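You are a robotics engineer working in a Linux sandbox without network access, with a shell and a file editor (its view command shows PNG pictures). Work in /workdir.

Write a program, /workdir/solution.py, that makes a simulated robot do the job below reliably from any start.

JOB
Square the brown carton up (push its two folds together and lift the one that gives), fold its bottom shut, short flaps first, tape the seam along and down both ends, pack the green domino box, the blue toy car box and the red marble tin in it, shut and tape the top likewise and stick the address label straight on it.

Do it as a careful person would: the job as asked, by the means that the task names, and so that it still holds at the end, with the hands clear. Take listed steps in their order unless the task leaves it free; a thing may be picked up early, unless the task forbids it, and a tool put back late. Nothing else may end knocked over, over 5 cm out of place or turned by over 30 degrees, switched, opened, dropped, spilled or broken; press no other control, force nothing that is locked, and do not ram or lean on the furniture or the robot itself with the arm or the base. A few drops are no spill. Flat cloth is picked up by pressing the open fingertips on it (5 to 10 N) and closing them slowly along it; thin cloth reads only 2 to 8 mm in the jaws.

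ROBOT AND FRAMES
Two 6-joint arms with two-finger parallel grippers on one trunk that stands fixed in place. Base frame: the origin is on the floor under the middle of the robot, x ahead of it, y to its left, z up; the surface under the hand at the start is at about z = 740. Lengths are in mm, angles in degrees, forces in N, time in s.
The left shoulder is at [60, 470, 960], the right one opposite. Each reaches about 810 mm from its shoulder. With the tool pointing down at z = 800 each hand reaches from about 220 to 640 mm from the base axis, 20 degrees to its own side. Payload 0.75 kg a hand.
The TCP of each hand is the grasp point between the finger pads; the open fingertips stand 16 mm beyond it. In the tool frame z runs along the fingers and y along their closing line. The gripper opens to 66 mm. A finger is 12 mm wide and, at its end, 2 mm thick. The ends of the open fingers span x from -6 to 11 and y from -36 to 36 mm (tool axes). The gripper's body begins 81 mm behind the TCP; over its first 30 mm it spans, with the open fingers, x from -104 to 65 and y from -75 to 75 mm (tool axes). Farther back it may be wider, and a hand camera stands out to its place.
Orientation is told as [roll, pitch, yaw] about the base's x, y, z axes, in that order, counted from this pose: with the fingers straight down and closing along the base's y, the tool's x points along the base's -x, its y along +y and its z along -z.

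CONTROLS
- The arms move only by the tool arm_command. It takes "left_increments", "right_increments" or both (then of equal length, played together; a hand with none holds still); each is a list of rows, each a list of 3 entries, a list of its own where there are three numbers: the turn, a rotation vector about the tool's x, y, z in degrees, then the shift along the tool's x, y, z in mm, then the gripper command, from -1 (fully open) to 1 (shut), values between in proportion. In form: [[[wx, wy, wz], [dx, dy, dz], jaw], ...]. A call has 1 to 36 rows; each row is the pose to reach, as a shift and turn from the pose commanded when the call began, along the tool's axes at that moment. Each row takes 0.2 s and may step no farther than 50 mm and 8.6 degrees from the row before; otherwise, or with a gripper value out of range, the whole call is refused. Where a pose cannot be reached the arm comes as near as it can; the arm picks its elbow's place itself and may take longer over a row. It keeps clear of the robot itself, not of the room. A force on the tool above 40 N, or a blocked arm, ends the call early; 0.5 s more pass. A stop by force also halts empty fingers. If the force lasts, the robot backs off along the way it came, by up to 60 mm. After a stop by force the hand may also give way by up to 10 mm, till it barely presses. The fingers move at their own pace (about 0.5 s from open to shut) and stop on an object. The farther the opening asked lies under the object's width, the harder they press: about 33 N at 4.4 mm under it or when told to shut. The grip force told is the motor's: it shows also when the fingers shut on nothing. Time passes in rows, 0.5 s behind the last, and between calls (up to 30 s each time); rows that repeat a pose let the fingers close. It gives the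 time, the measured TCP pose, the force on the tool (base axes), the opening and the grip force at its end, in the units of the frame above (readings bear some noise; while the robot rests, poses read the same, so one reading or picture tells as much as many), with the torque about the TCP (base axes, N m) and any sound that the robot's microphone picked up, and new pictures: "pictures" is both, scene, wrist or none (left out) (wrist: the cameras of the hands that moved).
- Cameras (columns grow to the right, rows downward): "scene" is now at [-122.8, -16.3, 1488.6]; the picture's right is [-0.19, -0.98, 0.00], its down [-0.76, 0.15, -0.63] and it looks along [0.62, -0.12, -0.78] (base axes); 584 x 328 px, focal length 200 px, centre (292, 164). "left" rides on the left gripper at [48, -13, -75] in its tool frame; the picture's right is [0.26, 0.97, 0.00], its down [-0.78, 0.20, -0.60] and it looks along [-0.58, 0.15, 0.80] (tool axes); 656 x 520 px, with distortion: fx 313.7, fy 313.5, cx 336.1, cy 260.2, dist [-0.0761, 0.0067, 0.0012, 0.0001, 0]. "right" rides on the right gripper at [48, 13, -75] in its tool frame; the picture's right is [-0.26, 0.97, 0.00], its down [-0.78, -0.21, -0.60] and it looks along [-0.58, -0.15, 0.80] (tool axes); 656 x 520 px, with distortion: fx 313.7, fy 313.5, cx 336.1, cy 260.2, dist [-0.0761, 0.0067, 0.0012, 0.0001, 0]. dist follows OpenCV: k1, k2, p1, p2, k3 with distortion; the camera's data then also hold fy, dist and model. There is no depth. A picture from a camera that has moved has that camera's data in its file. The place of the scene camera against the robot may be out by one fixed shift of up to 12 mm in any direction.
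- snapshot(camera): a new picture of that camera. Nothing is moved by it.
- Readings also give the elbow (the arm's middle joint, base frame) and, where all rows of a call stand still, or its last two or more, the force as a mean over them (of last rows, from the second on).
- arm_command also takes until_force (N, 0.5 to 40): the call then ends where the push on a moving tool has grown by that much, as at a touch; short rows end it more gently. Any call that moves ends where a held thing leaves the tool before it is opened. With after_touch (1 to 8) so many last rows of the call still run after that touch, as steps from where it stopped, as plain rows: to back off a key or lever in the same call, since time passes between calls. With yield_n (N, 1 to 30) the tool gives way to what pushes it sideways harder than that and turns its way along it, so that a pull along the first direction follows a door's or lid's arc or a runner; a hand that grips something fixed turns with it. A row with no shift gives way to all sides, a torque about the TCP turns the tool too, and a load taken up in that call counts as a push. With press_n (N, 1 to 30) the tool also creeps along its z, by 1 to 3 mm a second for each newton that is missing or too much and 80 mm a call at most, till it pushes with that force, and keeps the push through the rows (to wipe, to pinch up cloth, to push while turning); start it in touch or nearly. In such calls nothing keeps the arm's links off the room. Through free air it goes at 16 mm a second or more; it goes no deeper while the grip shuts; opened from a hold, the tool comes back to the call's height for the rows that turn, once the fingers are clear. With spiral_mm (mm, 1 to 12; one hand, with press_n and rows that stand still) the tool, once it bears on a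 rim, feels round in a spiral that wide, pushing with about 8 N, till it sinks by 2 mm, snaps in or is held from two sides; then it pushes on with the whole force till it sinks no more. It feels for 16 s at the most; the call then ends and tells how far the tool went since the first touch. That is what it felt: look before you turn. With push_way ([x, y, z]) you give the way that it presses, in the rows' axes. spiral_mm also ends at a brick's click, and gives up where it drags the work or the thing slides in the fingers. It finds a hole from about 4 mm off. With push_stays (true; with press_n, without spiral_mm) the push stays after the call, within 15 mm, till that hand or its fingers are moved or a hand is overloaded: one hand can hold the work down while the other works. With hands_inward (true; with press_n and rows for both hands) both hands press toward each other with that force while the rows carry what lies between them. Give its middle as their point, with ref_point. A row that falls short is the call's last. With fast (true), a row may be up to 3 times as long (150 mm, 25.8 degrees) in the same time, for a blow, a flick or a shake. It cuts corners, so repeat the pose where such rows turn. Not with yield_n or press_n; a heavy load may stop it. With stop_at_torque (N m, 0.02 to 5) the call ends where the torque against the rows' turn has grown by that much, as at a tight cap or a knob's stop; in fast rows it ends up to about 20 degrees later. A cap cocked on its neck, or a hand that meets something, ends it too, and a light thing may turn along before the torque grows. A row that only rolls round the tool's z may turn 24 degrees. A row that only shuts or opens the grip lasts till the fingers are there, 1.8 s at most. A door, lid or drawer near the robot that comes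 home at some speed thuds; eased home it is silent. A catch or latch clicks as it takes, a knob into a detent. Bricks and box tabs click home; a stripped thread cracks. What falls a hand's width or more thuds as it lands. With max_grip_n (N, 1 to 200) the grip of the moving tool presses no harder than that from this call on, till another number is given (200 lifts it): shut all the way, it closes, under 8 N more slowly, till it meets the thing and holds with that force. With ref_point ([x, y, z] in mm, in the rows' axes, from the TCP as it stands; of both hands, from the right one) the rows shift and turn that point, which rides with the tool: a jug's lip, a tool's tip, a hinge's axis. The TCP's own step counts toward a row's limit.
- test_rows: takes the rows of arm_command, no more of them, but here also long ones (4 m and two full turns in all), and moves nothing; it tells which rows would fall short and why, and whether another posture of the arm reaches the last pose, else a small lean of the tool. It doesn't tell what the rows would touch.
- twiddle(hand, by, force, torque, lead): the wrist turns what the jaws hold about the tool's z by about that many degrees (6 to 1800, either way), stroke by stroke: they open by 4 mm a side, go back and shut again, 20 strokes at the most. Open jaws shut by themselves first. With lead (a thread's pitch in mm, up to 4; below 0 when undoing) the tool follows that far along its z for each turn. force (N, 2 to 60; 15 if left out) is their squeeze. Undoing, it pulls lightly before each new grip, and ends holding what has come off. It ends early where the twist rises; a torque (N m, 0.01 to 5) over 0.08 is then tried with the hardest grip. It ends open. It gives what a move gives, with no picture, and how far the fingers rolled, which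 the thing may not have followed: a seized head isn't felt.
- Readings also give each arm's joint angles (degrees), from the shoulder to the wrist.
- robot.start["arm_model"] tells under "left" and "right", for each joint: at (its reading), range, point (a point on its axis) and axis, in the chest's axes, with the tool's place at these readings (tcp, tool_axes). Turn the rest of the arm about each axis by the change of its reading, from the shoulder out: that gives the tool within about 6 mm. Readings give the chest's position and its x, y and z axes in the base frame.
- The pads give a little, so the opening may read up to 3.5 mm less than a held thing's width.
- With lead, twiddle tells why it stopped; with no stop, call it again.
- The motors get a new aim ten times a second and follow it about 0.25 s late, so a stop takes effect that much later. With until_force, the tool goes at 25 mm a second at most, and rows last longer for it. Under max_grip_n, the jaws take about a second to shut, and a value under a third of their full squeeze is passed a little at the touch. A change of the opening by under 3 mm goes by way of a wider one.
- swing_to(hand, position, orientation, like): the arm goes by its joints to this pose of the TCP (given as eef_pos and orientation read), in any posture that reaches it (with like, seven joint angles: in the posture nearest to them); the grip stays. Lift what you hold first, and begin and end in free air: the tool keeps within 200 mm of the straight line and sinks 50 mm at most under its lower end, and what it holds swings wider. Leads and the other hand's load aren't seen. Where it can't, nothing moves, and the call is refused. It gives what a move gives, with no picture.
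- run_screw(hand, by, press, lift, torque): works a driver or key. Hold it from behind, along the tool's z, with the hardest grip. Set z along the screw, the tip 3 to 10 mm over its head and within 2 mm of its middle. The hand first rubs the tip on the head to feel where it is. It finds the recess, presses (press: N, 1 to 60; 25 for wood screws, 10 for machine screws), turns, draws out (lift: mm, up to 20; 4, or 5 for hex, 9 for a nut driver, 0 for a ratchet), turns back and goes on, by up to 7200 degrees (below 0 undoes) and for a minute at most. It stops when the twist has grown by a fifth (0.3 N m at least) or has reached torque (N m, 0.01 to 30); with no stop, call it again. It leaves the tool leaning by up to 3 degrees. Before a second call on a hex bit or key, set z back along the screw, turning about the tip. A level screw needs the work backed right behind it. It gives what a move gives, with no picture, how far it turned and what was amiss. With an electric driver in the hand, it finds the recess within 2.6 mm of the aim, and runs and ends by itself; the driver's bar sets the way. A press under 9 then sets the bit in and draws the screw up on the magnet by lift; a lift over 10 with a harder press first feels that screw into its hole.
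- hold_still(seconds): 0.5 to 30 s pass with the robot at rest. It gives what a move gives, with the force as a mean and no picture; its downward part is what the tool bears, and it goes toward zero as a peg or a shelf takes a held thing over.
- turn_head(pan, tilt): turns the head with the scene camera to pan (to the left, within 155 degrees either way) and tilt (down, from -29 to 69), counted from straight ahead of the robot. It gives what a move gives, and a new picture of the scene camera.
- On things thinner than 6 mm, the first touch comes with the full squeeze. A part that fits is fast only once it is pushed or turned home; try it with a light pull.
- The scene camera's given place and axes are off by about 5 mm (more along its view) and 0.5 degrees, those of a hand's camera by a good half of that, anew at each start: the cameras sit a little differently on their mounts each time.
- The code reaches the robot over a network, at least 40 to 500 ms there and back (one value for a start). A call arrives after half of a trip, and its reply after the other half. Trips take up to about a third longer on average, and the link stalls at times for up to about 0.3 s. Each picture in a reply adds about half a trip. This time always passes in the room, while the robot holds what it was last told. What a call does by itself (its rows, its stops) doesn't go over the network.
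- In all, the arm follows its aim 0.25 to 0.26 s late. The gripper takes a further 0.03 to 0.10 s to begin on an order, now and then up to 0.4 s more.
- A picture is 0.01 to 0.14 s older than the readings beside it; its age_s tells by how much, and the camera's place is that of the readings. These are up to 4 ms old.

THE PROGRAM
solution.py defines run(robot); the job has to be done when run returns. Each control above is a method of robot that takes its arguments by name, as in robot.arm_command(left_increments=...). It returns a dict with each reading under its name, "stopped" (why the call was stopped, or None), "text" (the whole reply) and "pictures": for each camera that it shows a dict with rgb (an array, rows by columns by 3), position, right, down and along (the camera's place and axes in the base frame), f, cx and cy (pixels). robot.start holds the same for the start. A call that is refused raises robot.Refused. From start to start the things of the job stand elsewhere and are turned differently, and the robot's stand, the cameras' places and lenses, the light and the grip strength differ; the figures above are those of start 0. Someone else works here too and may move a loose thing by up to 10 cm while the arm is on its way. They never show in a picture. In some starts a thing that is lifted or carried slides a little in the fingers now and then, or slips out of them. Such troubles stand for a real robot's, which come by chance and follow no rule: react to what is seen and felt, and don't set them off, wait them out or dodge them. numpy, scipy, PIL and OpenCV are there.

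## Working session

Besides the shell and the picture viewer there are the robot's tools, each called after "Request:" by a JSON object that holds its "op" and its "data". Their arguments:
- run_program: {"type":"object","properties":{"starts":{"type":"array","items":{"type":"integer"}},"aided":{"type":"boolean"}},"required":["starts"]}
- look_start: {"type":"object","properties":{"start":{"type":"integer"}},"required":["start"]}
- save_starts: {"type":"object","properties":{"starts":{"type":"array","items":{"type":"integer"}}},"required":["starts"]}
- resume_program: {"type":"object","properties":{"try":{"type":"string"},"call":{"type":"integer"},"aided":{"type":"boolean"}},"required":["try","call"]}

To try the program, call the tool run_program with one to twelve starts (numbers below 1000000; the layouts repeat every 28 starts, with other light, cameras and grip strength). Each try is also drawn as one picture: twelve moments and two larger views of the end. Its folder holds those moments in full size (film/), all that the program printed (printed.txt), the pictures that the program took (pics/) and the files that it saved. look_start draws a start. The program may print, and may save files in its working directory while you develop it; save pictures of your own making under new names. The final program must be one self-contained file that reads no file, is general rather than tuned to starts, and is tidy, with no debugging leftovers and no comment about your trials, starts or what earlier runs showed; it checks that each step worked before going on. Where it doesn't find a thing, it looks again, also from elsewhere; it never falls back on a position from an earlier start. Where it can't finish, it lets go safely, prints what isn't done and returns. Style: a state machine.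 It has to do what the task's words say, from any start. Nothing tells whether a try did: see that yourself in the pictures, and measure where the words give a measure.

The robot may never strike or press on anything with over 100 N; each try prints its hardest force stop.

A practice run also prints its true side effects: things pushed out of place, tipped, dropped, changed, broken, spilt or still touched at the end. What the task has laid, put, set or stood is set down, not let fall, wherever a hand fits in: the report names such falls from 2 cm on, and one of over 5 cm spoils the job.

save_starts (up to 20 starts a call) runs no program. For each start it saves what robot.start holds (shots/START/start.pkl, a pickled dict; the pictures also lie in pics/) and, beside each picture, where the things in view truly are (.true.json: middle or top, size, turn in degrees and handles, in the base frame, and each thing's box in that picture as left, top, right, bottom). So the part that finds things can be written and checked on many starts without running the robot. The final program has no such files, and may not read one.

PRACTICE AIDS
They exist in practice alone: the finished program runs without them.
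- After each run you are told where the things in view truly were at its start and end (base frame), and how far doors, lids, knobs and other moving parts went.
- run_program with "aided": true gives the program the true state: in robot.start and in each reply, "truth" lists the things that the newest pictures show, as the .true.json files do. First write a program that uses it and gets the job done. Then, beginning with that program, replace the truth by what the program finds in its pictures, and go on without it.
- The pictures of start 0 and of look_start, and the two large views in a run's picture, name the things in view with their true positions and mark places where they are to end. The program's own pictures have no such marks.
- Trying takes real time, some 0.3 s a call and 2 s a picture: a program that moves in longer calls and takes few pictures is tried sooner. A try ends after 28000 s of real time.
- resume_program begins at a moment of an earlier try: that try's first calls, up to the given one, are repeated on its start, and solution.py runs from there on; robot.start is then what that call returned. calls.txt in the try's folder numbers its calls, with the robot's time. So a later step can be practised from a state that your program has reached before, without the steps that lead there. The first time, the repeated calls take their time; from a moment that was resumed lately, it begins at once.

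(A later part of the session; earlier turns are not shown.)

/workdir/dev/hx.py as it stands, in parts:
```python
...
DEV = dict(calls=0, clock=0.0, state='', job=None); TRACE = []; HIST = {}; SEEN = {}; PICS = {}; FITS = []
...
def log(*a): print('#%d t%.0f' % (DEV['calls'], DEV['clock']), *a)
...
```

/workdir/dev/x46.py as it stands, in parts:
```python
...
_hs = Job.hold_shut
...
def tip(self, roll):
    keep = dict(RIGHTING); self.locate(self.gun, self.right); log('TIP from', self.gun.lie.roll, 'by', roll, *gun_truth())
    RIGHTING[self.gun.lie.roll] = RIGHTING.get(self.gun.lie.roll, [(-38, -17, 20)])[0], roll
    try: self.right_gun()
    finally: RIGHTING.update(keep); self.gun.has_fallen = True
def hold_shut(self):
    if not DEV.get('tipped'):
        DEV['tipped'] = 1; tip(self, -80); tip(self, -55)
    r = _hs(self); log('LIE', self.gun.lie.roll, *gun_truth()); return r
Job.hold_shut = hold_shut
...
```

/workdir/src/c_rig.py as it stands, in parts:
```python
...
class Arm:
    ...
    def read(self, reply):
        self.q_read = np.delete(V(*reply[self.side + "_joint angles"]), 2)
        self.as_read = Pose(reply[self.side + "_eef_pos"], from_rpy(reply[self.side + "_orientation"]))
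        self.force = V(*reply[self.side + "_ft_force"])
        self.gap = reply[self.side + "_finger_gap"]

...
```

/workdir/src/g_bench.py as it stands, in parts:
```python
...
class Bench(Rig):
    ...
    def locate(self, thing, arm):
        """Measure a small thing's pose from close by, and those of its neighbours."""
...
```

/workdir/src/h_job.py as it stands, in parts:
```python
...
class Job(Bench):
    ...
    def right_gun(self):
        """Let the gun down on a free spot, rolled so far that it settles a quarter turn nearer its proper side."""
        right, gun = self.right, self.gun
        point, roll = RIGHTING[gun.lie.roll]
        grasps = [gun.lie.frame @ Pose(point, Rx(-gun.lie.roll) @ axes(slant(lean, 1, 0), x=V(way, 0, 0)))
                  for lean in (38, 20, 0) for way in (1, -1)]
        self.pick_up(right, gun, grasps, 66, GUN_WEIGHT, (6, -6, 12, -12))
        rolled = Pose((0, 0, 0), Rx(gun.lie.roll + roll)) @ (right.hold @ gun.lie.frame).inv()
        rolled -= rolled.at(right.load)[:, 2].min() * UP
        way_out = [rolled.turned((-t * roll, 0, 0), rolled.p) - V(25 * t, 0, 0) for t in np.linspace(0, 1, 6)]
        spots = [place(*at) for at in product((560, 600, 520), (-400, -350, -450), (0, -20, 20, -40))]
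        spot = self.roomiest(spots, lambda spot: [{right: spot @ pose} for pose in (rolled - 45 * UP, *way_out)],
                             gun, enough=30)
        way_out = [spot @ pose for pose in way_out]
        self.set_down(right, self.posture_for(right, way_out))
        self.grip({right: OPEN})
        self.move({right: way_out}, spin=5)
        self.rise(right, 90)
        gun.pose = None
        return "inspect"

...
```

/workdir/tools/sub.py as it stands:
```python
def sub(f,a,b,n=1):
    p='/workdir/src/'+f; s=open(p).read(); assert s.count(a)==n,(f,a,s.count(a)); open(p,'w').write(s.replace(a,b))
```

```bash
cd /workdir && sed -n 610,749p src/h_job.py
```

```text
                if tape < card + 0.25:
                    return "hold_shut"
        self.taped, self.carton.angles[3:] = True, 90
        return "turn_over" if self.crease == BOTTOM_UP else "stick_label"

    # ------------------------------------------------------------ packing

    def pack(self):
        thing, arm, lean, grip, along, entering, landing, leaving = self.to_pack[0]
        grasps = [hand(Pose((0, 0, thing.points[:, 2].max()), Rz(yaw)), (grip, 0, -16), slant(lean, 1, 0), (-1, 0, 0))
                  for yaw in range(0, 360, 20 if thing.shape is tin else 180)]
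        self.pick_up(arm, thing, grasps, 66, 1.5)
        carton, across = self.carton.pose, (0, 4, -4, 7)[self.attempt % 4]

        def lowered(height):
            """The tool when the thing is that far above the carton's floor. It passes the flaps nearer the middle."""
            tilt = np.interp(height, (8, 55, 125, 175), (landing, entering, entering, entering / 2))
            middle = np.interp(height, (125, 175), (along, 0.75 * along))
            tool = Pose((0, 0, 0), Rx(tilt) @ axes(slant(lean, 1, 0), x=V(-1, 0, 0)))
            load = tool.at(arm.load)
            tool += V(middle - load[:, 0].mean(), across - tool.at(0, 0, -86)[1], 2 * CARD + height - load[:, 2].min())
            return within_reach(arm.side, carton @ tool, 592)

        self.travel(arm, lowered(215), lowered(150), lowered(0))
        self.check_hold(arm, arm)
        self.settle(arm)
        self.check_carton()
        self.move({arm: [lowered(175), lowered(140)]}, step=15)
        self.settle(arm)
        heights = [110, 85, 60, 35, 10]
        for i, height in enumerate(heights):
            self.move({arm: lowered(height)}, step=10)
            if arm.pose.p[2] - arm.goal.p[2] > 13:
                self.move({arm: [lowered(h) for h in heights[i::-1] + [125, 175, 215]]}, step=15)
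                raise Trouble("something is in the way of the %s" % thing.name)
        self.move({arm: lowered(-1)}, step=4, push={arm: NO_PUSH})
        aside = arm.goal.turned((leaving - landing) * carton.R[:, 0], arm.goal.at(0, 0, -86))
        way_out = [aside, aside.shifted(0, 0, -18)] + [lowered(h) for h in (55, 125, 175, 200)]
        self.let_go(arm)
        self.move({arm: way_out}, step=12)
        return "check_packed"

    def check_packed(self):
        """The thing's colour has to show inside the carton."""
        thing, arm = self.to_pack[0][:2]
        camera = self.view(arm, self.carton.pose.at(-20, 0, 40), 300 * UP)
        inside = self.carton.pose.at(lattice(range(-116, 117, 3), range(-81, 82, 3), (45,)))
        if camera.share(thing.colours[0], inside)[0] > 0.003:
            self.things.remove(thing)
            self.to_pack.pop(0)
        else:
            thing.pose = None
        return "inspect"

    def close_gap(self):
        """Slide the middle box up against the tin, out of the far flap's way."""
        left, carton = self.left, self.carton.pose

        def over_box(rise):
            tilt = np.interp(rise, (14, 50), (6, 14))
            frame = carton @ Pose((0, 96 * sind(tilt), 2 * CARD + CAR_BOX[2] + rise), Rx(tilt))
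            return within_reach(left.side, hand(frame, (0, 0, 0), slant(20, 1, 0), (-1, 0, 0)), 592)

        way_in = [{left: over_box(rise)} for rise in (175, 110, 50, 14)]
        self.approach(way_in, SHUT)
        self.move(way_in, step=14)
        got_in = left.pose.p[2] - left.goal.p[2] < 13
        if got_in:
            self.drag(left, over_box(0), carton.R @ V(-8, 0, 0))
            self.move({left: left.goal + 12 * UP}, step=6, push={left: NO_PUSH})
        self.move(way_in[-2::-1], step=14)
        if not got_in:
            raise Trouble("the hand does not get into the carton")
        self.look_at_carton()
        return "fold_top"

    # ------------------------------------------------------------ the label

    def stick_label(self):
        """Pinch the label's free edge, peel it off, lay its other edge on the carton and press it on."""
        left, right, sticker = self.left, self.right, self.label

        def pinch(frame, twist, back=0):
            tool = Pose((0, -36, 72), Rx(-25) @ Rz(twist) @ axes(V(0, 1, 0), x=V(1, 0, 0)))
            return frame @ tool.shifted(0, 0, -16 - back)

        def presser(along, rise):
            return hand(top, (along, 0, rise), slant(20, -0.9, 0.44), (-1, 0, 0))

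        self.locate(sticker, left)
        self.carton.print_colours = ["white"]
        feeder = sticker.pose
        twist = self.roomiest((0, 10, -10, 18, -18, 26, -26, 34, -34),
                              lambda t: [{left: pinch(feeder, t, back)} for back in (45, 0)], sticker, enough=24)
        self.travel(left, pinch(feeder, twist, 45), pinch(feeder, twist), jaw=jaw_for(30))
        self.settle(left, within=1.5)
        self.move({left: pinch(feeder, twist)}, step=6)
        self.settle(left, within=1.5)
        self.grip({left: SHUT})
        taken_at = left.q
        self.move({left: pinch(feeder.shifted(0, 0, 15), twist)}, step=3)
        self.move({left: pinch(feeder.shifted(0, -15, 45), twist)}, step=5)
        self.move({left: pinch(feeder.shifted(0, -45, 120), twist)}, step=10)
        left.held, left.hold, self.taken_at = Thing("label", label, ["white"]), pinch(ORIGIN, twist).inv(), taken_at
        for _ in range(3):
            top = self.carton.pose.shifted(0, -LABEL_ASIDE, self.crease + CARD / 2)
            laid = top @ Pose((8, 0, 36 - 72), Rz(-90))
            self.travel(left, pinch(laid + 75 * UP, twist), pinch(laid, twist))
            if not self.has_moved(self.carton, self.picture(), 10):
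                break
        self.move({left: pinch(laid + 20 * UP, twist)}, step=10)
        self.settle(left, within=1.5)
        self.move({left: pinch(laid, twist)}, step=4)
        left.held = None
        self.travel(right, presser(32, 35), presser(32, 0), jaw=jaw_for(50))
        self.move({right: presser(32, 1)}, step=6)
        self.press({right: -8 * UP})
        self.move({left: left.goal + 5 * UP}, jaws={left: [jaw_for(12)]}, hold=2)
        self.move({left: pinch(laid + 5 * UP, twist, 30)}, step=4)
        self.move({left: left.goal.shifted(0, 0, -40) + 70 * UP})
        self.park(left)
        for along in (0, -34):
            self.move({right: [right.goal + 30 * UP, presser(along, 30)]}, push={right: NO_PUSH})
            self.move({right: presser(along, 1)}, step=6)
            self.press({right: -8 * UP})
        self.move({right: right.goal + 60 * UP}, push={right: NO_PUSH})
        return "check_label"

    def check_label(self):
        """The label has to lie on the carton, in line with its edges."""
        camera = self.view(self.right, self.carton.pose.at(0, 0, self.crease), V(-20, -40, 260))
        self.confirm(self.carton, [camera], on_table(15, 8, *0 * self.carton.angles))
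        top = self.carton.pose.shifted(0, 0, self.crease + CARD / 2)
        stuck = Thing("label", partial(cuboid, *LABEL, 0.2), ["white"], yaws=top.yaw + np.arange(45, 136, 10))
        match = search(stuck, camera, level=top.p[2])
        if match.quality < 0.5 or np.abs(top.local(stuck.pose.p)).max() > FLANK:
            return "inspect"
        if abs(wrap(stuck.pose.yaw - top.yaw, 90)) > 10:
            print("Not done: the label is on the carton, but not straight.")
        self.park()
```

```bash
cd /workdir && time python3 tools/dry_gun.py 3 | cut -c1-170
```

```text
0 lie1 [ 547. -413.] -49 -> [ 560. -450.] -20 rooms [24, 12] 
3 lie1 [ 536. -456.] 52 -> [ 560. -450.] 20 rooms [34, 20] 
6 lie1 [ 555. -398.] 116 -> [ 520. -450.] 20 rooms [43, 13] 
9 lie1 [ 594. -408.] 96 -> [ 520. -450.] 20 rooms [56, 9] 
12 lie1 [ 592. -479.] 80 -> [ 520. -450.] 20 rooms [87, 22] 
15 lie1 [ 559. -276.] 29 -> [ 600. -450.] 20 rooms [14, 15] 
18 lie1 [ 500. -301.] 13 -> [ 600. -450.] 20 rooms [16, 19] 
21 lie1 [ 576. -329.] 124 -> [ 600. -450.] 20 rooms [53, 15] 
24 lie1 [ 486. -379.] 89 -> [ 520. -400.] -40 rooms [83, 4] 
27 lie1 [ 560. -402.] -28 -> [ 520. -400.] -40 rooms [46, 14] 
30 lie2 [ 467. -373.] -36 -> [ 560. -450.] 20 rooms [33, 2] card 6 tape gun -2
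33 lie2 [ 471. -333.] 33 -> [ 520. -450.] 0 rooms [23, 19] tape gun -3
36 lie2 [ 456. -380.] 172 -> [ 520. -450.] 0 rooms [33, 19] tape gun 1
39 lie2 [ 520. -345.] -24 -> [ 520. -450.] 20 rooms [28, 31] tape gun -2
42 lie2 [ 575. -370.] 163 FAIL the right hand cannot reach [ 607. -403.  790.] rooms [-1000] 
45 lie2 [ 535. -348.] 138 -> [ 520. -450.] 20 rooms [21, 16] tape gun 2
48 lie2 [ 498. -331.] 73 -> [ 520. -450.] 20 rooms [12, 28] tape gun -1
51 lie2 [ 465. -283.] -3 -> [ 520. -450.] 20 rooms [-1, 28] tape gun -1
54 lie2 [ 464. -350.] -39 -> [ 560. -450.] 20 rooms [20, 23] tape gun -2
57 lie3 [ 557. -363.] 158 -> [ 560. -450.] 20 rooms [92, 25] 
60 lie3 [ 618. -264.] 83 -> [ 560. -450.] 20 rooms [72, 25] res 3
63 lie3 [ 521. -430.] -15 -> [ 520. -400.] -40 rooms [81, 13] 
66 lie3 [ 545. -362.] 160 -> [ 520. -450.] 20 rooms [89, 19] 
69 lie3 [ 567. -361.] 152 -> [ 520. -450.] 20 rooms [42, 2] card 6
72 lie3 [ 588. -478.] 0 -> [ 560. -450.] 20 rooms [101, 25] 
75 lie3 [ 605. -243.] 165 -> [ 560. -450.] 20 rooms [75, 25] 
78 lie3 [ 587. -387.] 88 -> [ 520. -350.] -40 rooms [65, 8] 
81 lie3 [ 542. -369.] 70 -> [ 560. -450.] 20 rooms [58, 25] 
84 lie4 [ 597. -423.] 131 -> [ 560. -450.] -20 rooms [-6, 36] card -6 tape gun -1
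87 lie4 [ 534. -284.] -15 -> [ 520. -400.] -20 rooms [26, 11] tape gun -1
90 lie4 [ 494. -310.] 74 -> [ 600. -450.] -40 rooms [26, 20] tape gun -2
93 lie4 [ 507. -314.] -45 -> [ 520. -350.] -40 rooms [20, 33] tape gun -1
96 lie4 [ 566. -297.] 82 -> [ 600. -450.] -40 rooms [80, 27] tape gun -4
99 lie4 [ 521. -339.] 73 -> [ 600. -450.] -40 rooms [29, 20] tape gun -2
102 lie4 [ 452. -334.] 154 -> [ 600. -450.] -40 rooms [29, 20] tape gun -4
105 lie4 [ 597. -345.] 99 -> [ 600. -450.] -40 rooms [33, 20] res -0 tape gun -2
108 lie4 [ 490. -420.] -40 -> [ 560. -450.] -40 rooms [49, 41] tape gun -4
111 lie4 [ 451. -438.] 71 -> [ 560. -450.] -40 rooms [25, 35] tape gun -4
1 of 38
real	0m20.924s
user	0m37.565s
sys	0m0.515s
```

```bash
cd /workdir && python3 - <<'E'
exec(open('tools/sub.py').read())
sub('h_job.py','product((560, 600, 520), (-400, -350, -450), (0, -20, 20, -40))','product((560, 600, 520), (-450, -400, -500), (0, -20, 20, -40))')
s=open('dev/x46.py').read()
s=s.replace('''    r = _hs(self); log(''','''    if DEV['tipped'] == 1:
        self.locate(self.gun, self.right)
        if not self.gun.lie.roll: DEV['tipped'] = 2; tip(self, 85)
    r = _hs(self); log(''')
open('dev/x46.py','w').write(s)
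E
python3 tools/dry_gun.py 3 | cut -c1-170 | awk '{printf "%s; ", $0}' | grep -o "rooms [^]]*\|FAIL\|[0-9]* of 38" | tr '\n' ' '; tools/mk stop=tape x=x46.py
```

```text
rooms [24, 25 rooms [34, 27 rooms [43, 27 rooms [56, 29 rooms [87, 27 rooms [14, 27 rooms [16, 27 rooms [53, 37 rooms [83, 10 rooms [46, 26 rooms [33, 34 rooms [23, 30 rooms [33, 35 rooms [28, 31 FAIL rooms [-1000 rooms [21, 35 rooms [12, 32 rooms [-1, 32 rooms [20, 41 rooms [92, 32 rooms [72, 32 rooms [81, 34 rooms [89, 30 rooms [42, 30 rooms [101, 32 rooms [75, 32 rooms [65, 34 rooms [58, 32 rooms [-6, 36 rooms [26, 20 rooms [26, 20 rooms [20, 54 rooms [80, 27 rooms [29, 20 rooms [29, 20 rooms [33, 20 rooms [49, 41 rooms [25, 35 1 of 38 built 15:02:15
```

Request:
{"op": "run_program", "data": {"starts": [0,3,10,24,17,21], "aided": true}}

```text
start 0: the program ran to its end; ended at 698 s after 299 calls; force stops 2, the hardest at 40 N; side effects: none; picture: runs/099_start0/film.png
truly, at the start (base frame, mm): brown carton middle [419.0, -63.0, 742.0], turned -74.0 degrees; green domino box middle [451.0, 163.0, 758.0], turned 131.0 degrees; brown carton inside top [376.0, -76.0, 828.0], turned -74.0 degrees; blue toy car box middle [504.0, 304.0, 760.0], turned 11.0 degrees; red marble tin middle [321.0, -396.0, 766.0], turned -101.0 degrees; address label middle [606.0, 181.0, 815.0], turned -103.0 degrees; brown carton back bottom flap middle [377.0, -253.0, 752.0], turned to 0.0 degrees (shut 90.0, open 0.0); brown carton back wall middle [467.0, -226.0, 752.0], turned to 178.0 degrees (shut 90.0, open 0.0); brown carton left wall middle [409.0, -30.0, 749.0], turned to 2.0 degrees (shut 90.0, open 0.0); brown carton left bottom flap middle [323.0, -55.0, 749.0], turned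 to 0.0 degrees (shut 90.0, open 0.0); brown carton front bottom flap middle [329.0, -90.0, 742.0], turned to 0.0 degrees (shut 90.0, open 0.0); brown carton left top flap middle [496.0, -4.0, 749.0], turned to 0.0 degrees (shut 90.0, open 0.0); brown carton back top flap middle [557.0, -200.0, 752.0], turned to 0.0 degrees (shut 90.0, open 0.0); brown carton front top flap middle [509.0, -37.0, 742.0], turned to 0.0 degrees (shut 90.0, open 0.0); label feeder middle [638.0, 174.0, 777.0], turned -103.0 degrees; red tape gun middle [549.0, -453.0, 769.0], turned -7.0 degrees
truly, at the end (base frame, mm): brown carton middle [328.0, -131.0, 876.0], turned -37.0 degrees; green domino box middle [451.0, 163.0, 758.0], turned 131.0 degrees; blue toy car box middle [504.0, 304.0, 760.0], turned 11.0 degrees; red marble tin middle [321.0, -396.0, 766.0], turned -101.0 degrees; address label middle [606.0, 181.0, 815.0], turned -103.0 degrees; red tape gun middle [614.0, -444.0, 767.0], turned 17.0 degrees; brown carton back bottom flap middle [415.0, -18.0, 957.0], turned to 46.3 degrees (shut 90.0, open 0.0); brown carton left bottom flap middle [318.0, -14.0, 922.0], turned to 91.2 degrees (shut 90.0, open 0.0); brown carton left wall middle [284.0, 12.0, 876.0], turned to 89.6 degrees (shut 90.0, open 0.0); brown carton front bottom flap middle [347.0, -106.0, 957.0], turned to 46.3 degrees (shut 90.0, open 0.0); brown carton back wall middle [434.0, 7.0, 876.0], turned to 90.4 degrees (shut 90.0, open 0.0); brown carton right bottom flap middle [444.0, -109.0, 917.0], turned to 97.8 degrees (shut 90.0, open 0.0); brown carton right top flap middle [478.0, -136.0, 787.0], turned to -0.0 degrees (shut 90.0, open 0.0); brown carton left top flap middle [284.0, 12.0, 787.0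], turned to 0.0 degrees (shut 90.0, open 0.0); brown carton back top flap middle [434.0, 7.0, 783.0], turned to 0.1 degrees (shut 90.0, open 0.0); leaflet middle [806.0, -131.0, 873.0], turned -89.0 degrees
truly, parts that move: brown carton back bottom flap turns from 90 (shut) to 0 (open) degrees: 0 at the start, 0 to 90.6 on the way, 46.3 at the end; brown carton back wall turns from 90 (shut) to 0 (open) degrees: 178 at the start, 45 to 178 on the way, 90.4 at the end; brown carton left wall turns from 90 (shut) to 0 (open) degrees: 2 at the start, 2 to 135 on the way, 89.6 at the end; brown carton left bottom flap turns from 90 (shut) to 0 (open) degrees: 0 at the start, 0 to 160.8 on the way, 91.2 at the end; brown carton front bottom flap turns from 90 (shut) to 0 (open) degrees: 0 at the start, 0 to 90.5 on the way, 46.3 at the end; brown carton left top flap turns from 90 (shut) to 0 (open) degrees: 0 at the start, 0 to 0 on the way, 0 at the end; brown carton back top flap turns from 90 (shut) to 0 (open) degrees: 0 at the start, -0.9 to 1.2 on the way, 0.1 at the end; brown carton front top flap turns from 90 (shut) to 0 (open) degrees: 0 at the start, 0 to 3.1 on the way, 1.6 at the end

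start 3: the program ran to its end; ended at 810 s after 347 calls; force stops 2, the hardest at 40 N; side effects: none; picture: runs/099_start3/film.png
truly, at the start (base frame, mm): brown carton middle [428.0, -24.0, 742.0], turned -80.0 degrees; green domino box middle [480.0, 151.0, 758.0], turned -5.0 degrees; brown carton inside top [384.0, -32.0, 828.0], turned -80.0 degrees; blue toy car box middle [446.0, 323.0, 760.0], turned 109.0 degrees; red marble tin middle [402.0, -407.0, 766.0], turned -79.0 degrees; address label middle [624.0, 171.0, 815.0], turned -98.0 degrees; brown carton back bottom flap middle [365.0, -208.0, 752.0], turned to 0.0 degrees (shut 90.0, open 0.0); brown carton left bottom flap middle [333.0, -5.0, 749.0], turned to 0.0 degrees (shut 90.0, open 0.0); brown carton back wall middle [457.0, -192.0, 752.0], turned to 178.0 degrees (shut 90.0, open 0.0); brown carton front bottom flap middle [335.0, -40.0, 742.0], turned to 0.0 degrees (shut 90.0, open 0.0); brown carton left wall middle [422.0, 10.0, 749.0], turned to 2.0 degrees (shut 90.0, open 0.0); brown carton left top flap middle [510.0, 26.0, 749.0], turned to 0.0 degrees (shut 90.0, open 0.0); brown carton back top flap middle [550.0, -175.0, 752.0], turned to 0.0 degrees (shut 90.0, open 0.0); brown carton front top flap middle [520.0, -8.0, 742.0], turned to 0.0 degrees (shut 90.0, open 0.0); label feeder middle [656.0, 167.0, 777.0], turned -98.0 degrees
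truly, at the end (base frame, mm): brown carton middle [349.0, -134.0, 876.0], turned -41.0 degrees; green domino box middle [480.0, 151.0, 758.0], turned -5.0 degrees; blue toy car box middle [446.0, 323.0, 760.0], turned 109.0 degrees; red marble tin middle [402.0, -407.0, 766.0], turned -79.0 degrees; address label middle [624.0, 171.0, 815.0], turned -98.0 degrees; red tape gun middle [655.0, -345.0, 767.0], turned -27.0 degrees; brown carton right top flap middle [497.0, -148.0, 787.0], turned to 0.7 degrees (shut 90.0, open 0.0); brown carton back bottom flap middle [441.0, -26.0, 957.0], turned to 46.9 degrees (shut 90.0, open 0.0); brown carton left bottom flap middle [346.0, -17.0, 925.0], turned to 87.3 degrees (shut 90.0, open 0.0); brown carton right bottom flap middle [465.0, -120.0, 922.0], turned to 92.1 degrees (shut 90.0, open 0.0); brown carton left wall middle [313.0, 11.0, 876.0], turned to 90.2 degrees (shut 90.0, open 0.0); brown carton front bottom flap middle [370.0, -111.0, 957.0], turned to 46.8 degrees (shut 90.0, open 0.0); brown carton back wall middle [462.0, -2.0, 876.0], turned to 89.8 degrees (shut 90.0, open 0.0); brown carton front top flap middle [348.0, -135.0, 783.0], turned to -1.3 degrees (shut 90.0, open 0.0); brown carton left top flap middle [313.0, 11.0, 787.0], turned to 0.1 degrees (shut 90.0, open 0.0); brown carton back top flap middle [461.0, -3.0, 783.0], turned to 0.9 degrees (shut 90.0, open 0.0)
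truly, parts that move: brown carton back bottom flap turns from 90 (shut) to 0 (open) degrees: 0 at the start, 0 to 90.5 on the way, 46.9 at the end; brown carton left bottom flap turns from 90 (shut) to 0 (open) degrees: 0 at the start, 0 to 152 on the way, 87.3 at the end; brown carton back wall turns from 90 (shut) to 0 (open) degrees: 178 at the start, 45 to 178 on the way, 89.8 at the end; brown carton front bottom flap turns from 90 (shut) to 0 (open) degrees: 0 at the start, 0 to 90.5 on the way, 46.8 at the end; brown carton left wall turns from 90 (shut) to 0 (open) degrees: 2 at the start, 2 to 135 on the way, 90.2 at the end; brown carton left top flap turns from 90 (shut) to 0 (open) degrees: 0 at the start, 0 to 0.7 on the way, 0.1 at the end; brown carton back top flap turns from 90 (shut) to 0 (open) degrees: 0 at the start, -5.5 to 2.6 on the way, 0.9 at the end; brown carton front top flap turns from 90 (shut) to 0 (open) degrees: 0 at the start, -3.8 to 1.3 on the way, -1.3 at the end

start 10: the program ran to its end; ended at 779 s after 309 calls; force stops 0; side effects: none; picture: runs/099_start10/film.png
truly, at the start (base frame, mm): brown carton middle [450.0, -21.0, 742.0], turned -95.0 degrees; green domino box middle [392.0, 210.0, 758.0], turned 27.0 degrees; brown carton inside top [406.0, -18.0, 828.0], turned -95.0 degrees; blue toy car box middle [395.0, 387.0, 760.0], turned -131.0 degrees; red marble tin middle [406.0, -409.0, 766.0], turned -88.0 degrees; address label middle [605.0, 184.0, 815.0], turned -65.0 degrees; brown carton back bottom flap middle [343.0, -183.0, 752.0], turned to 0.0 degrees (shut 90.0, open 0.0); brown carton left bottom flap middle [363.0, 21.0, 749.0], turned to 0.0 degrees (shut 90.0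, open 0.0); brown carton left wall middle [453.0, 14.0, 749.0], turned to 2.0 degrees (shut 90.0, open 0.0); brown carton back wall middle [437.0, -191.0, 752.0], turned to 178.0 degrees (shut 90.0, open 0.0); brown carton front bottom flap middle [356.0, -14.0, 742.0], turned to 0.0 degrees (shut 90.0, open 0.0); label feeder middle [635.0, 198.0, 777.0], turned -65.0 degrees; brown carton left top flap middle [542.0, 7.0, 749.0], turned to 0.0 degrees (shut 90.0, open 0.0); brown carton back top flap middle [530.0, -198.0, 752.0], turned to 0.0 degrees (shut 90.0, open 0.0); brown carton front top flap middle [544.0, -29.0, 742.0], turned to 0.0 degrees (shut 90.0, open 0.0)
truly, at the end (base frame, mm): brown carton middle [335.0, -137.0, 876.0], turned -35.0 degrees; green domino box middle [392.0, 210.0, 758.0], turned 27.0 degrees; blue toy car box middle [395.0, 387.0, 760.0], turned -131.0 degrees; red marble tin middle [406.0, -409.0, 766.0], turned -88.0 degrees; address label middle [605.0, 184.0, 815.0], turned -65.0 degrees; label feeder middle [635.0, 198.0, 777.0], turned -65.0 degrees
truly, parts that move: brown carton back bottom flap turns from 90 (shut) to 0 (open) degrees: 0 at the start, 0 to 90.4 on the way, 47 at the end; brown carton left bottom flap turns from 90 (shut) to 0 (open) degrees: 0 at the start, 0 to 158.9 on the way, 96.2 at the end; brown carton left wall turns from 90 (shut) to 0 (open) degrees: 2 at the start, 2 to 135 on the way, 88.7 at the end; brown carton back wall turns from 90 (shut) to 0 (open) degrees: 178 at the start, 45 to 178 on the way, 91.3 at the end; brown carton front bottom flap turns from 90 (shut) to 0 (open) degrees: 0 at the start, 0 to 90.5 on the way, 46.9 at the end; brown carton left top flap turns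 from 90 (shut) to 0 (open) degrees: 0 at the start, 0 to 0 on the way, 0 at the end; brown carton back top flap turns from 90 (shut) to 0 (open) degrees: 0 at the start, -0.1 to 2.4 on the way, 0.6 at the end; brown carton front top flap turns from 90 (shut) to 0 (open) degrees: 0 at the start, -0.8 to 2.8 on the way, 1.8 at the end

start 24: the program ran to its end; ended at 622 s after 273 calls; force stops 3, the hardest at 40 N; side effects: pc gun is still touched; picture: runs/099_start24/film.png
truly, at the start (base frame, mm): brown carton middle [410.0, -173.0, 742.0], turned -78.0 degrees; green domino box middle [337.0, 189.0, 758.0], turned 91.0 degrees; brown carton inside top [366.0, -182.0, 828.0], turned -78.0 degrees; blue toy car box middle [245.0, 227.0, 760.0], turned -74.0 degrees; red marble tin middle [249.0, -373.0, 766.0], turned -83.0 degrees; address label middle [481.0, 166.0, 815.0], turned -106.0 degrees; label feeder middle [513.0, 156.0, 777.0], turned -106.0 degrees; brown carton left wall middle [403.0, -139.0, 749.0], turned to 2.0 degrees (shut 90.0, open 0.0); brown carton left bottom flap middle [315.0, -157.0, 749.0], turned to 0.0 degrees (shut 90.0, open 0.0); brown carton left top flap middle [491.0, -121.0, 749.0], turned to 0.0 degrees (shut 90.0, open 0.0); brown carton back bottom flap middle [352.0, -358.0, 752.0], turned to 0.0 degrees (shut 90.0, open 0.0); brown carton back wall middle [444.0, -340.0, 752.0], turned to 178.0 degrees (shut 90.0, open 0.0); brown carton front bottom flap middle [318.0, -192.0, 742.0], turned to 0.0 degrees (shut 90.0, open 0.0); brown carton front top flap middle [502.0, -154.0, 742.0], turned to 0.0 degrees (shut 90.0, open 0.0); brown carton back top flap middle [536.0, -321.0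, 752.0], turned to 0.0 degrees (shut 90.0, open 0.0); red tape gun middle [509.0, -516.0, 769.0], turned -8.0 degrees
truly, at the end (base frame, mm): brown carton middle [330.0, -136.0, 876.0], turned -37.0 degrees; green domino box middle [337.0, 189.0, 758.0], turned 91.0 degrees; blue toy car box middle [245.0, 227.0, 760.0], turned -74.0 degrees; red marble tin middle [249.0, -373.0, 766.0], turned -83.0 degrees; address label middle [481.0, 166.0, 815.0], turned -106.0 degrees; red tape gun middle [639.0, -448.0, 768.0], turned -22.0 degrees; brown carton back bottom flap middle [419.0, -25.0, 957.0], turned to 46.2 degrees (shut 90.0, open 0.0); brown carton left bottom flap middle [320.0, -22.0, 924.0], turned to 89.0 degrees (shut 90.0, open 0.0); leaflet middle [747.0, -199.0, 873.0], turned -95.0 degrees; brown carton left wall middle [287.0, 5.0, 876.0], turned to 88.4 degrees (shut 90.0, open 0.0); brown carton front bottom flap middle [349.0, -111.0, 957.0], turned to 46.5 degrees (shut 90.0, open 0.0); brown carton back wall middle [438.0, 0.0, 876.0], turned to 91.6 degrees (shut 90.0, open 0.0); brown carton right top flap middle [481.0, -142.0, 787.0], turned to 0.0 degrees (shut 90.0, open 0.0); brown carton right bottom flap middle [447.0, -115.0, 922.0], turned to 92.3 degrees (shut 90.0, open 0.0); brown carton left top flap middle [287.0, 5.0, 787.0], turned to -0.0 degrees (shut 90.0, open 0.0); brown carton back top flap middle [438.0, 0.0, 783.0], turned to 0.1 degrees (shut 90.0, open 0.0)
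truly, parts that move: brown carton left wall turns from 90 (shut) to 0 (open) degrees: 2 at the start, 2 to 135 on the way, 88.4 at the end; brown carton left bottom flap turns from 90 (shut) to 0 (open) degrees: 0 at the start, 0 to 154.5 on the way, 89 at the end; brown carton left top flap turns from 90 (shut) to 0 (open) degrees: 0 at the start, 0 to 0 on the way, -0 at the end; brown carton back bottom flap turns from 90 (shut) to 0 (open) degrees: 0 at the start, 0 to 90.4 on the way, 46.2 at the end; brown carton back wall turns from 90 (shut) to 0 (open) degrees: 178 at the start, 45 to 178 on the way, 91.6 at the end; brown carton front bottom flap turns from 90 (shut) to 0 (open) degrees: 0 at the start, 0 to 90.3 on the way, 46.5 at the end; brown carton front top flap turns from 90 (shut) to 0 (open) degrees: 0 at the start, -0.4 to 2.5 on the way, 1.5 at the end; brown carton back top flap turns from 90 (shut) to 0 (open) degrees: 0 at the start, -0.4 to 1.7 on the way, 0.1 at the end

start 17: the program ran to its end; ended at 772 s after 326 calls; force stops 0; side effects: none; picture: runs/099_start17/film.png
truly, at the start (base frame, mm): brown carton middle [455.0, -45.0, 742.0], turned -90.0 degrees; green domino box middle [387.0, 144.0, 758.0], turned -4.0 degrees; brown carton inside top [410.0, -45.0, 828.0], turned -90.0 degrees; blue toy car box middle [458.0, 235.0, 760.0], turned -162.0 degrees; red marble tin middle [307.0, -471.0, 766.0], turned 158.0 degrees; address label middle [573.0, 190.0, 815.0], turned -90.0 degrees; brown carton back bottom flap middle [361.0, -215.0, 752.0], turned to 0.0 degrees (shut 90.0, open 0.0); brown carton front bottom flap middle [361.0, -45.0, 742.0], turned to 0.0 degrees (shut 90.0,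 open 0.0); brown carton left bottom flap middle [365.0, -10.0, 749.0], turned to 0.0 degrees (shut 90.0, open 0.0); brown carton back wall middle [455.0, -215.0, 752.0], turned to 178.0 degrees (shut 90.0, open 0.0); brown carton left wall middle [455.0, -10.0, 749.0], turned to 2.0 degrees (shut 90.0, open 0.0); brown carton back top flap middle [549.0, -215.0, 752.0], turned to 0.0 degrees (shut 90.0, open 0.0); brown carton front top flap middle [549.0, -45.0, 742.0], turned to 0.0 degrees (shut 90.0, open 0.0); brown carton left top flap middle [545.0, -10.0, 749.0], turned to 0.0 degrees (shut 90.0, open 0.0); label feeder middle [606.0, 190.0, 777.0], turned -90.0 degrees
truly, at the end (base frame, mm): brown carton middle [345.0, -133.0, 876.0], turned -34.0 degrees; green domino box middle [387.0, 144.0, 758.0], turned -4.0 degrees; blue toy car box middle [458.0, 235.0, 760.0], turned -162.0 degrees; red marble tin middle [307.0, -471.0, 766.0], turned 158.0 degrees; address label middle [573.0, 190.0, 815.0], turned -90.0 degrees; brown carton right wall middle [496.0, -132.0, 876.0], turned to 88.6 degrees (shut 90.0, open 0.0); brown carton right bottom flap middle [461.0, -107.0, 919.0], turned to 96.0 degrees (shut 90.0, open 0.0); brown carton right top flap middle [496.0, -132.0, 787.0], turned to 0.0 degrees (shut 90.0, open 0.0); leaflet middle [854.0, -130.0, 873.0], turned -90.0 degrees; brown carton back bottom flap middle [428.0, -18.0, 957.0], turned to 46.8 degrees (shut 90.0, open 0.0); red tape gun middle [561.0, -457.0, 802.0], turned -6.0 degrees; brown carton front bottom flap middle [362.0, -107.0, 957.0], turned to 46.5 degrees (shut 90.0, open 0.0); brown carton back wall middle [446.0, 8.0, 876.0], turned to 91.4 degrees (shut 90.0,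 open 0.0); brown carton back top flap middle [446.0, 7.0, 783.0], turned to 0.7 degrees (shut 90.0, open 0.0); brown carton front top flap middle [345.0, -132.0, 783.0], turned to 1.5 degrees (shut 90.0, open 0.0); brown carton left bottom flap middle [330.0, -19.0, 923.0], turned to 90.7 degrees (shut 90.0, open 0.0)
truly, parts that move: brown carton back bottom flap turns from 90 (shut) to 0 (open) degrees: 0 at the start, 0 to 90.6 on the way, 46.8 at the end; brown carton front bottom flap turns from 90 (shut) to 0 (open) degrees: 0 at the start, 0 to 90.5 on the way, 46.5 at the end; brown carton left bottom flap turns from 90 (shut) to 0 (open) degrees: 0 at the start, 0 to 158.5 on the way, 90.7 at the end; brown carton back wall turns from 90 (shut) to 0 (open) degrees: 178 at the start, 45 to 178 on the way, 91.4 at the end; brown carton left wall turns from 90 (shut) to 0 (open) degrees: 2 at the start, 2 to 135 on the way, 88.6 at the end; brown carton back top flap turns from 90 (shut) to 0 (open) degrees: 0 at the start, -1.4 to 0.8 on the way, 0.7 at the end; brown carton front top flap turns from 90 (shut) to 0 (open) degrees: 0 at the start, -0.3 to 4.7 on the way, 1.5 at the end; brown carton left top flap turns from 90 (shut) to 0 (open) degrees: 0 at the start, 0 to 0 on the way, -0 at the end

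start 21: the program ran to its end; ended at 686 s after 264 calls; force stops 0; side effects: none; picture: runs/099_start21/film.png
truly, at the start (base frame, mm): green domino box middle [450.0, 150.0, 758.0], turned -3.0 degrees; brown carton inside top [460.0, -45.0, 828.0], turned -90.0 degrees; blue toy car box middle [546.0, 323.0, 760.0], turned -94.0 degrees; red marble tin middle [410.0, -420.0, 766.0], turned -90.0 degrees; address label middle [623.0, 190.0, 815.0], turned -90.0 degrees; brown carton back bottom flap middle [411.0, -215.0, 752.0], turned to 0.0 degrees (shut 90.0, open 0.0); brown carton front bottom flap middle [411.0, -45.0, 742.0], turned to 0.0 degrees (shut 90.0, open 0.0); brown carton left bottom flap middle [415.0, -10.0, 749.0], turned to 0.0 degrees (shut 90.0, open 0.0); brown carton back wall middle [505.0, -215.0, 752.0], turned to 178.0 degrees (shut 90.0, open 0.0); brown carton left wall middle [505.0, -10.0, 749.0], turned to 2.0 degrees (shut 90.0, open 0.0); brown carton back top flap middle [599.0, -215.0, 752.0], turned to 0.0 degrees (shut 90.0, open 0.0); brown carton front top flap middle [599.0, -45.0, 742.0], turned to 0.0 degrees (shut 90.0, open 0.0); brown carton left top flap middle [595.0, -10.0, 749.0], turned to 0.0 degrees (shut 90.0, open 0.0)
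truly, at the end (base frame, mm): brown carton middle [347.0, -134.0, 876.0], turned -43.0 degrees; green domino box middle [450.0, 150.0, 758.0], turned -3.0 degrees; blue toy car box middle [546.0, 323.0, 760.0], turned -94.0 degrees; red marble tin middle [410.0, -420.0, 766.0], turned -90.0 degrees; address label middle [623.0, 190.0, 815.0], turned -90.0 degrees; red tape gun middle [504.0, -372.0, 799.0], turned 5.0 degrees; brown carton right wall middle [495.0, -153.0, 876.0], turned to 89.8 degrees (shut 90.0, open 0.0); brown carton right bottom flap middle [463.0, -124.0, 921.0], turned to 92.9 degrees (shut 90.0, open 0.0); brown carton front bottom flap middle [368.0, -111.0, 957.0], turned to 46.7 degrees (shut 90.0, open 0.0); brown carton right top flap middle [495.0, -153.0, 787.0], turned to 0.3 degrees (shut 90.0, open 0.0); brown carton front top flap middle [345.0, -136.0, 783.0], turned to -2.7 degrees (shut 90.0, open 0.0)
truly, parts that move: brown carton back bottom flap turns from 90 (shut) to 0 (open) degrees: 0 at the start, 0 to 90.4 on the way, 47 at the end; brown carton front bottom flap turns from 90 (shut) to 0 (open) degrees: 0 at the start, 0 to 90.4 on the way, 46.7 at the end; brown carton left bottom flap turns from 90 (shut) to 0 (open) degrees: 0 at the start, 0 to 144.6 on the way, 87.1 at the end; brown carton back wall turns from 90 (shut) to 0 (open) degrees: 178 at the start, 45 to 178 on the way, 90.2 at the end; brown carton left wall turns from 90 (shut) to 0 (open) degrees: 2 at the start, 2 to 135 on the way, 89.8 at the end; brown carton back top flap turns from 90 (shut) to 0 (open) degrees: 0 at the start, -8 to 2.3 on the way, 0.6 at the end; brown carton front top flap turns from 90 (shut) to 0 (open) degrees: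 0 at the start, -3.7 to 0.1 on the way, -2.7 at the end; brown carton left top flap turns from 90 (shut) to 0 (open) degrees: 0 at the start, -0.4 to 0.6 on the way, -0.4 at the end
```

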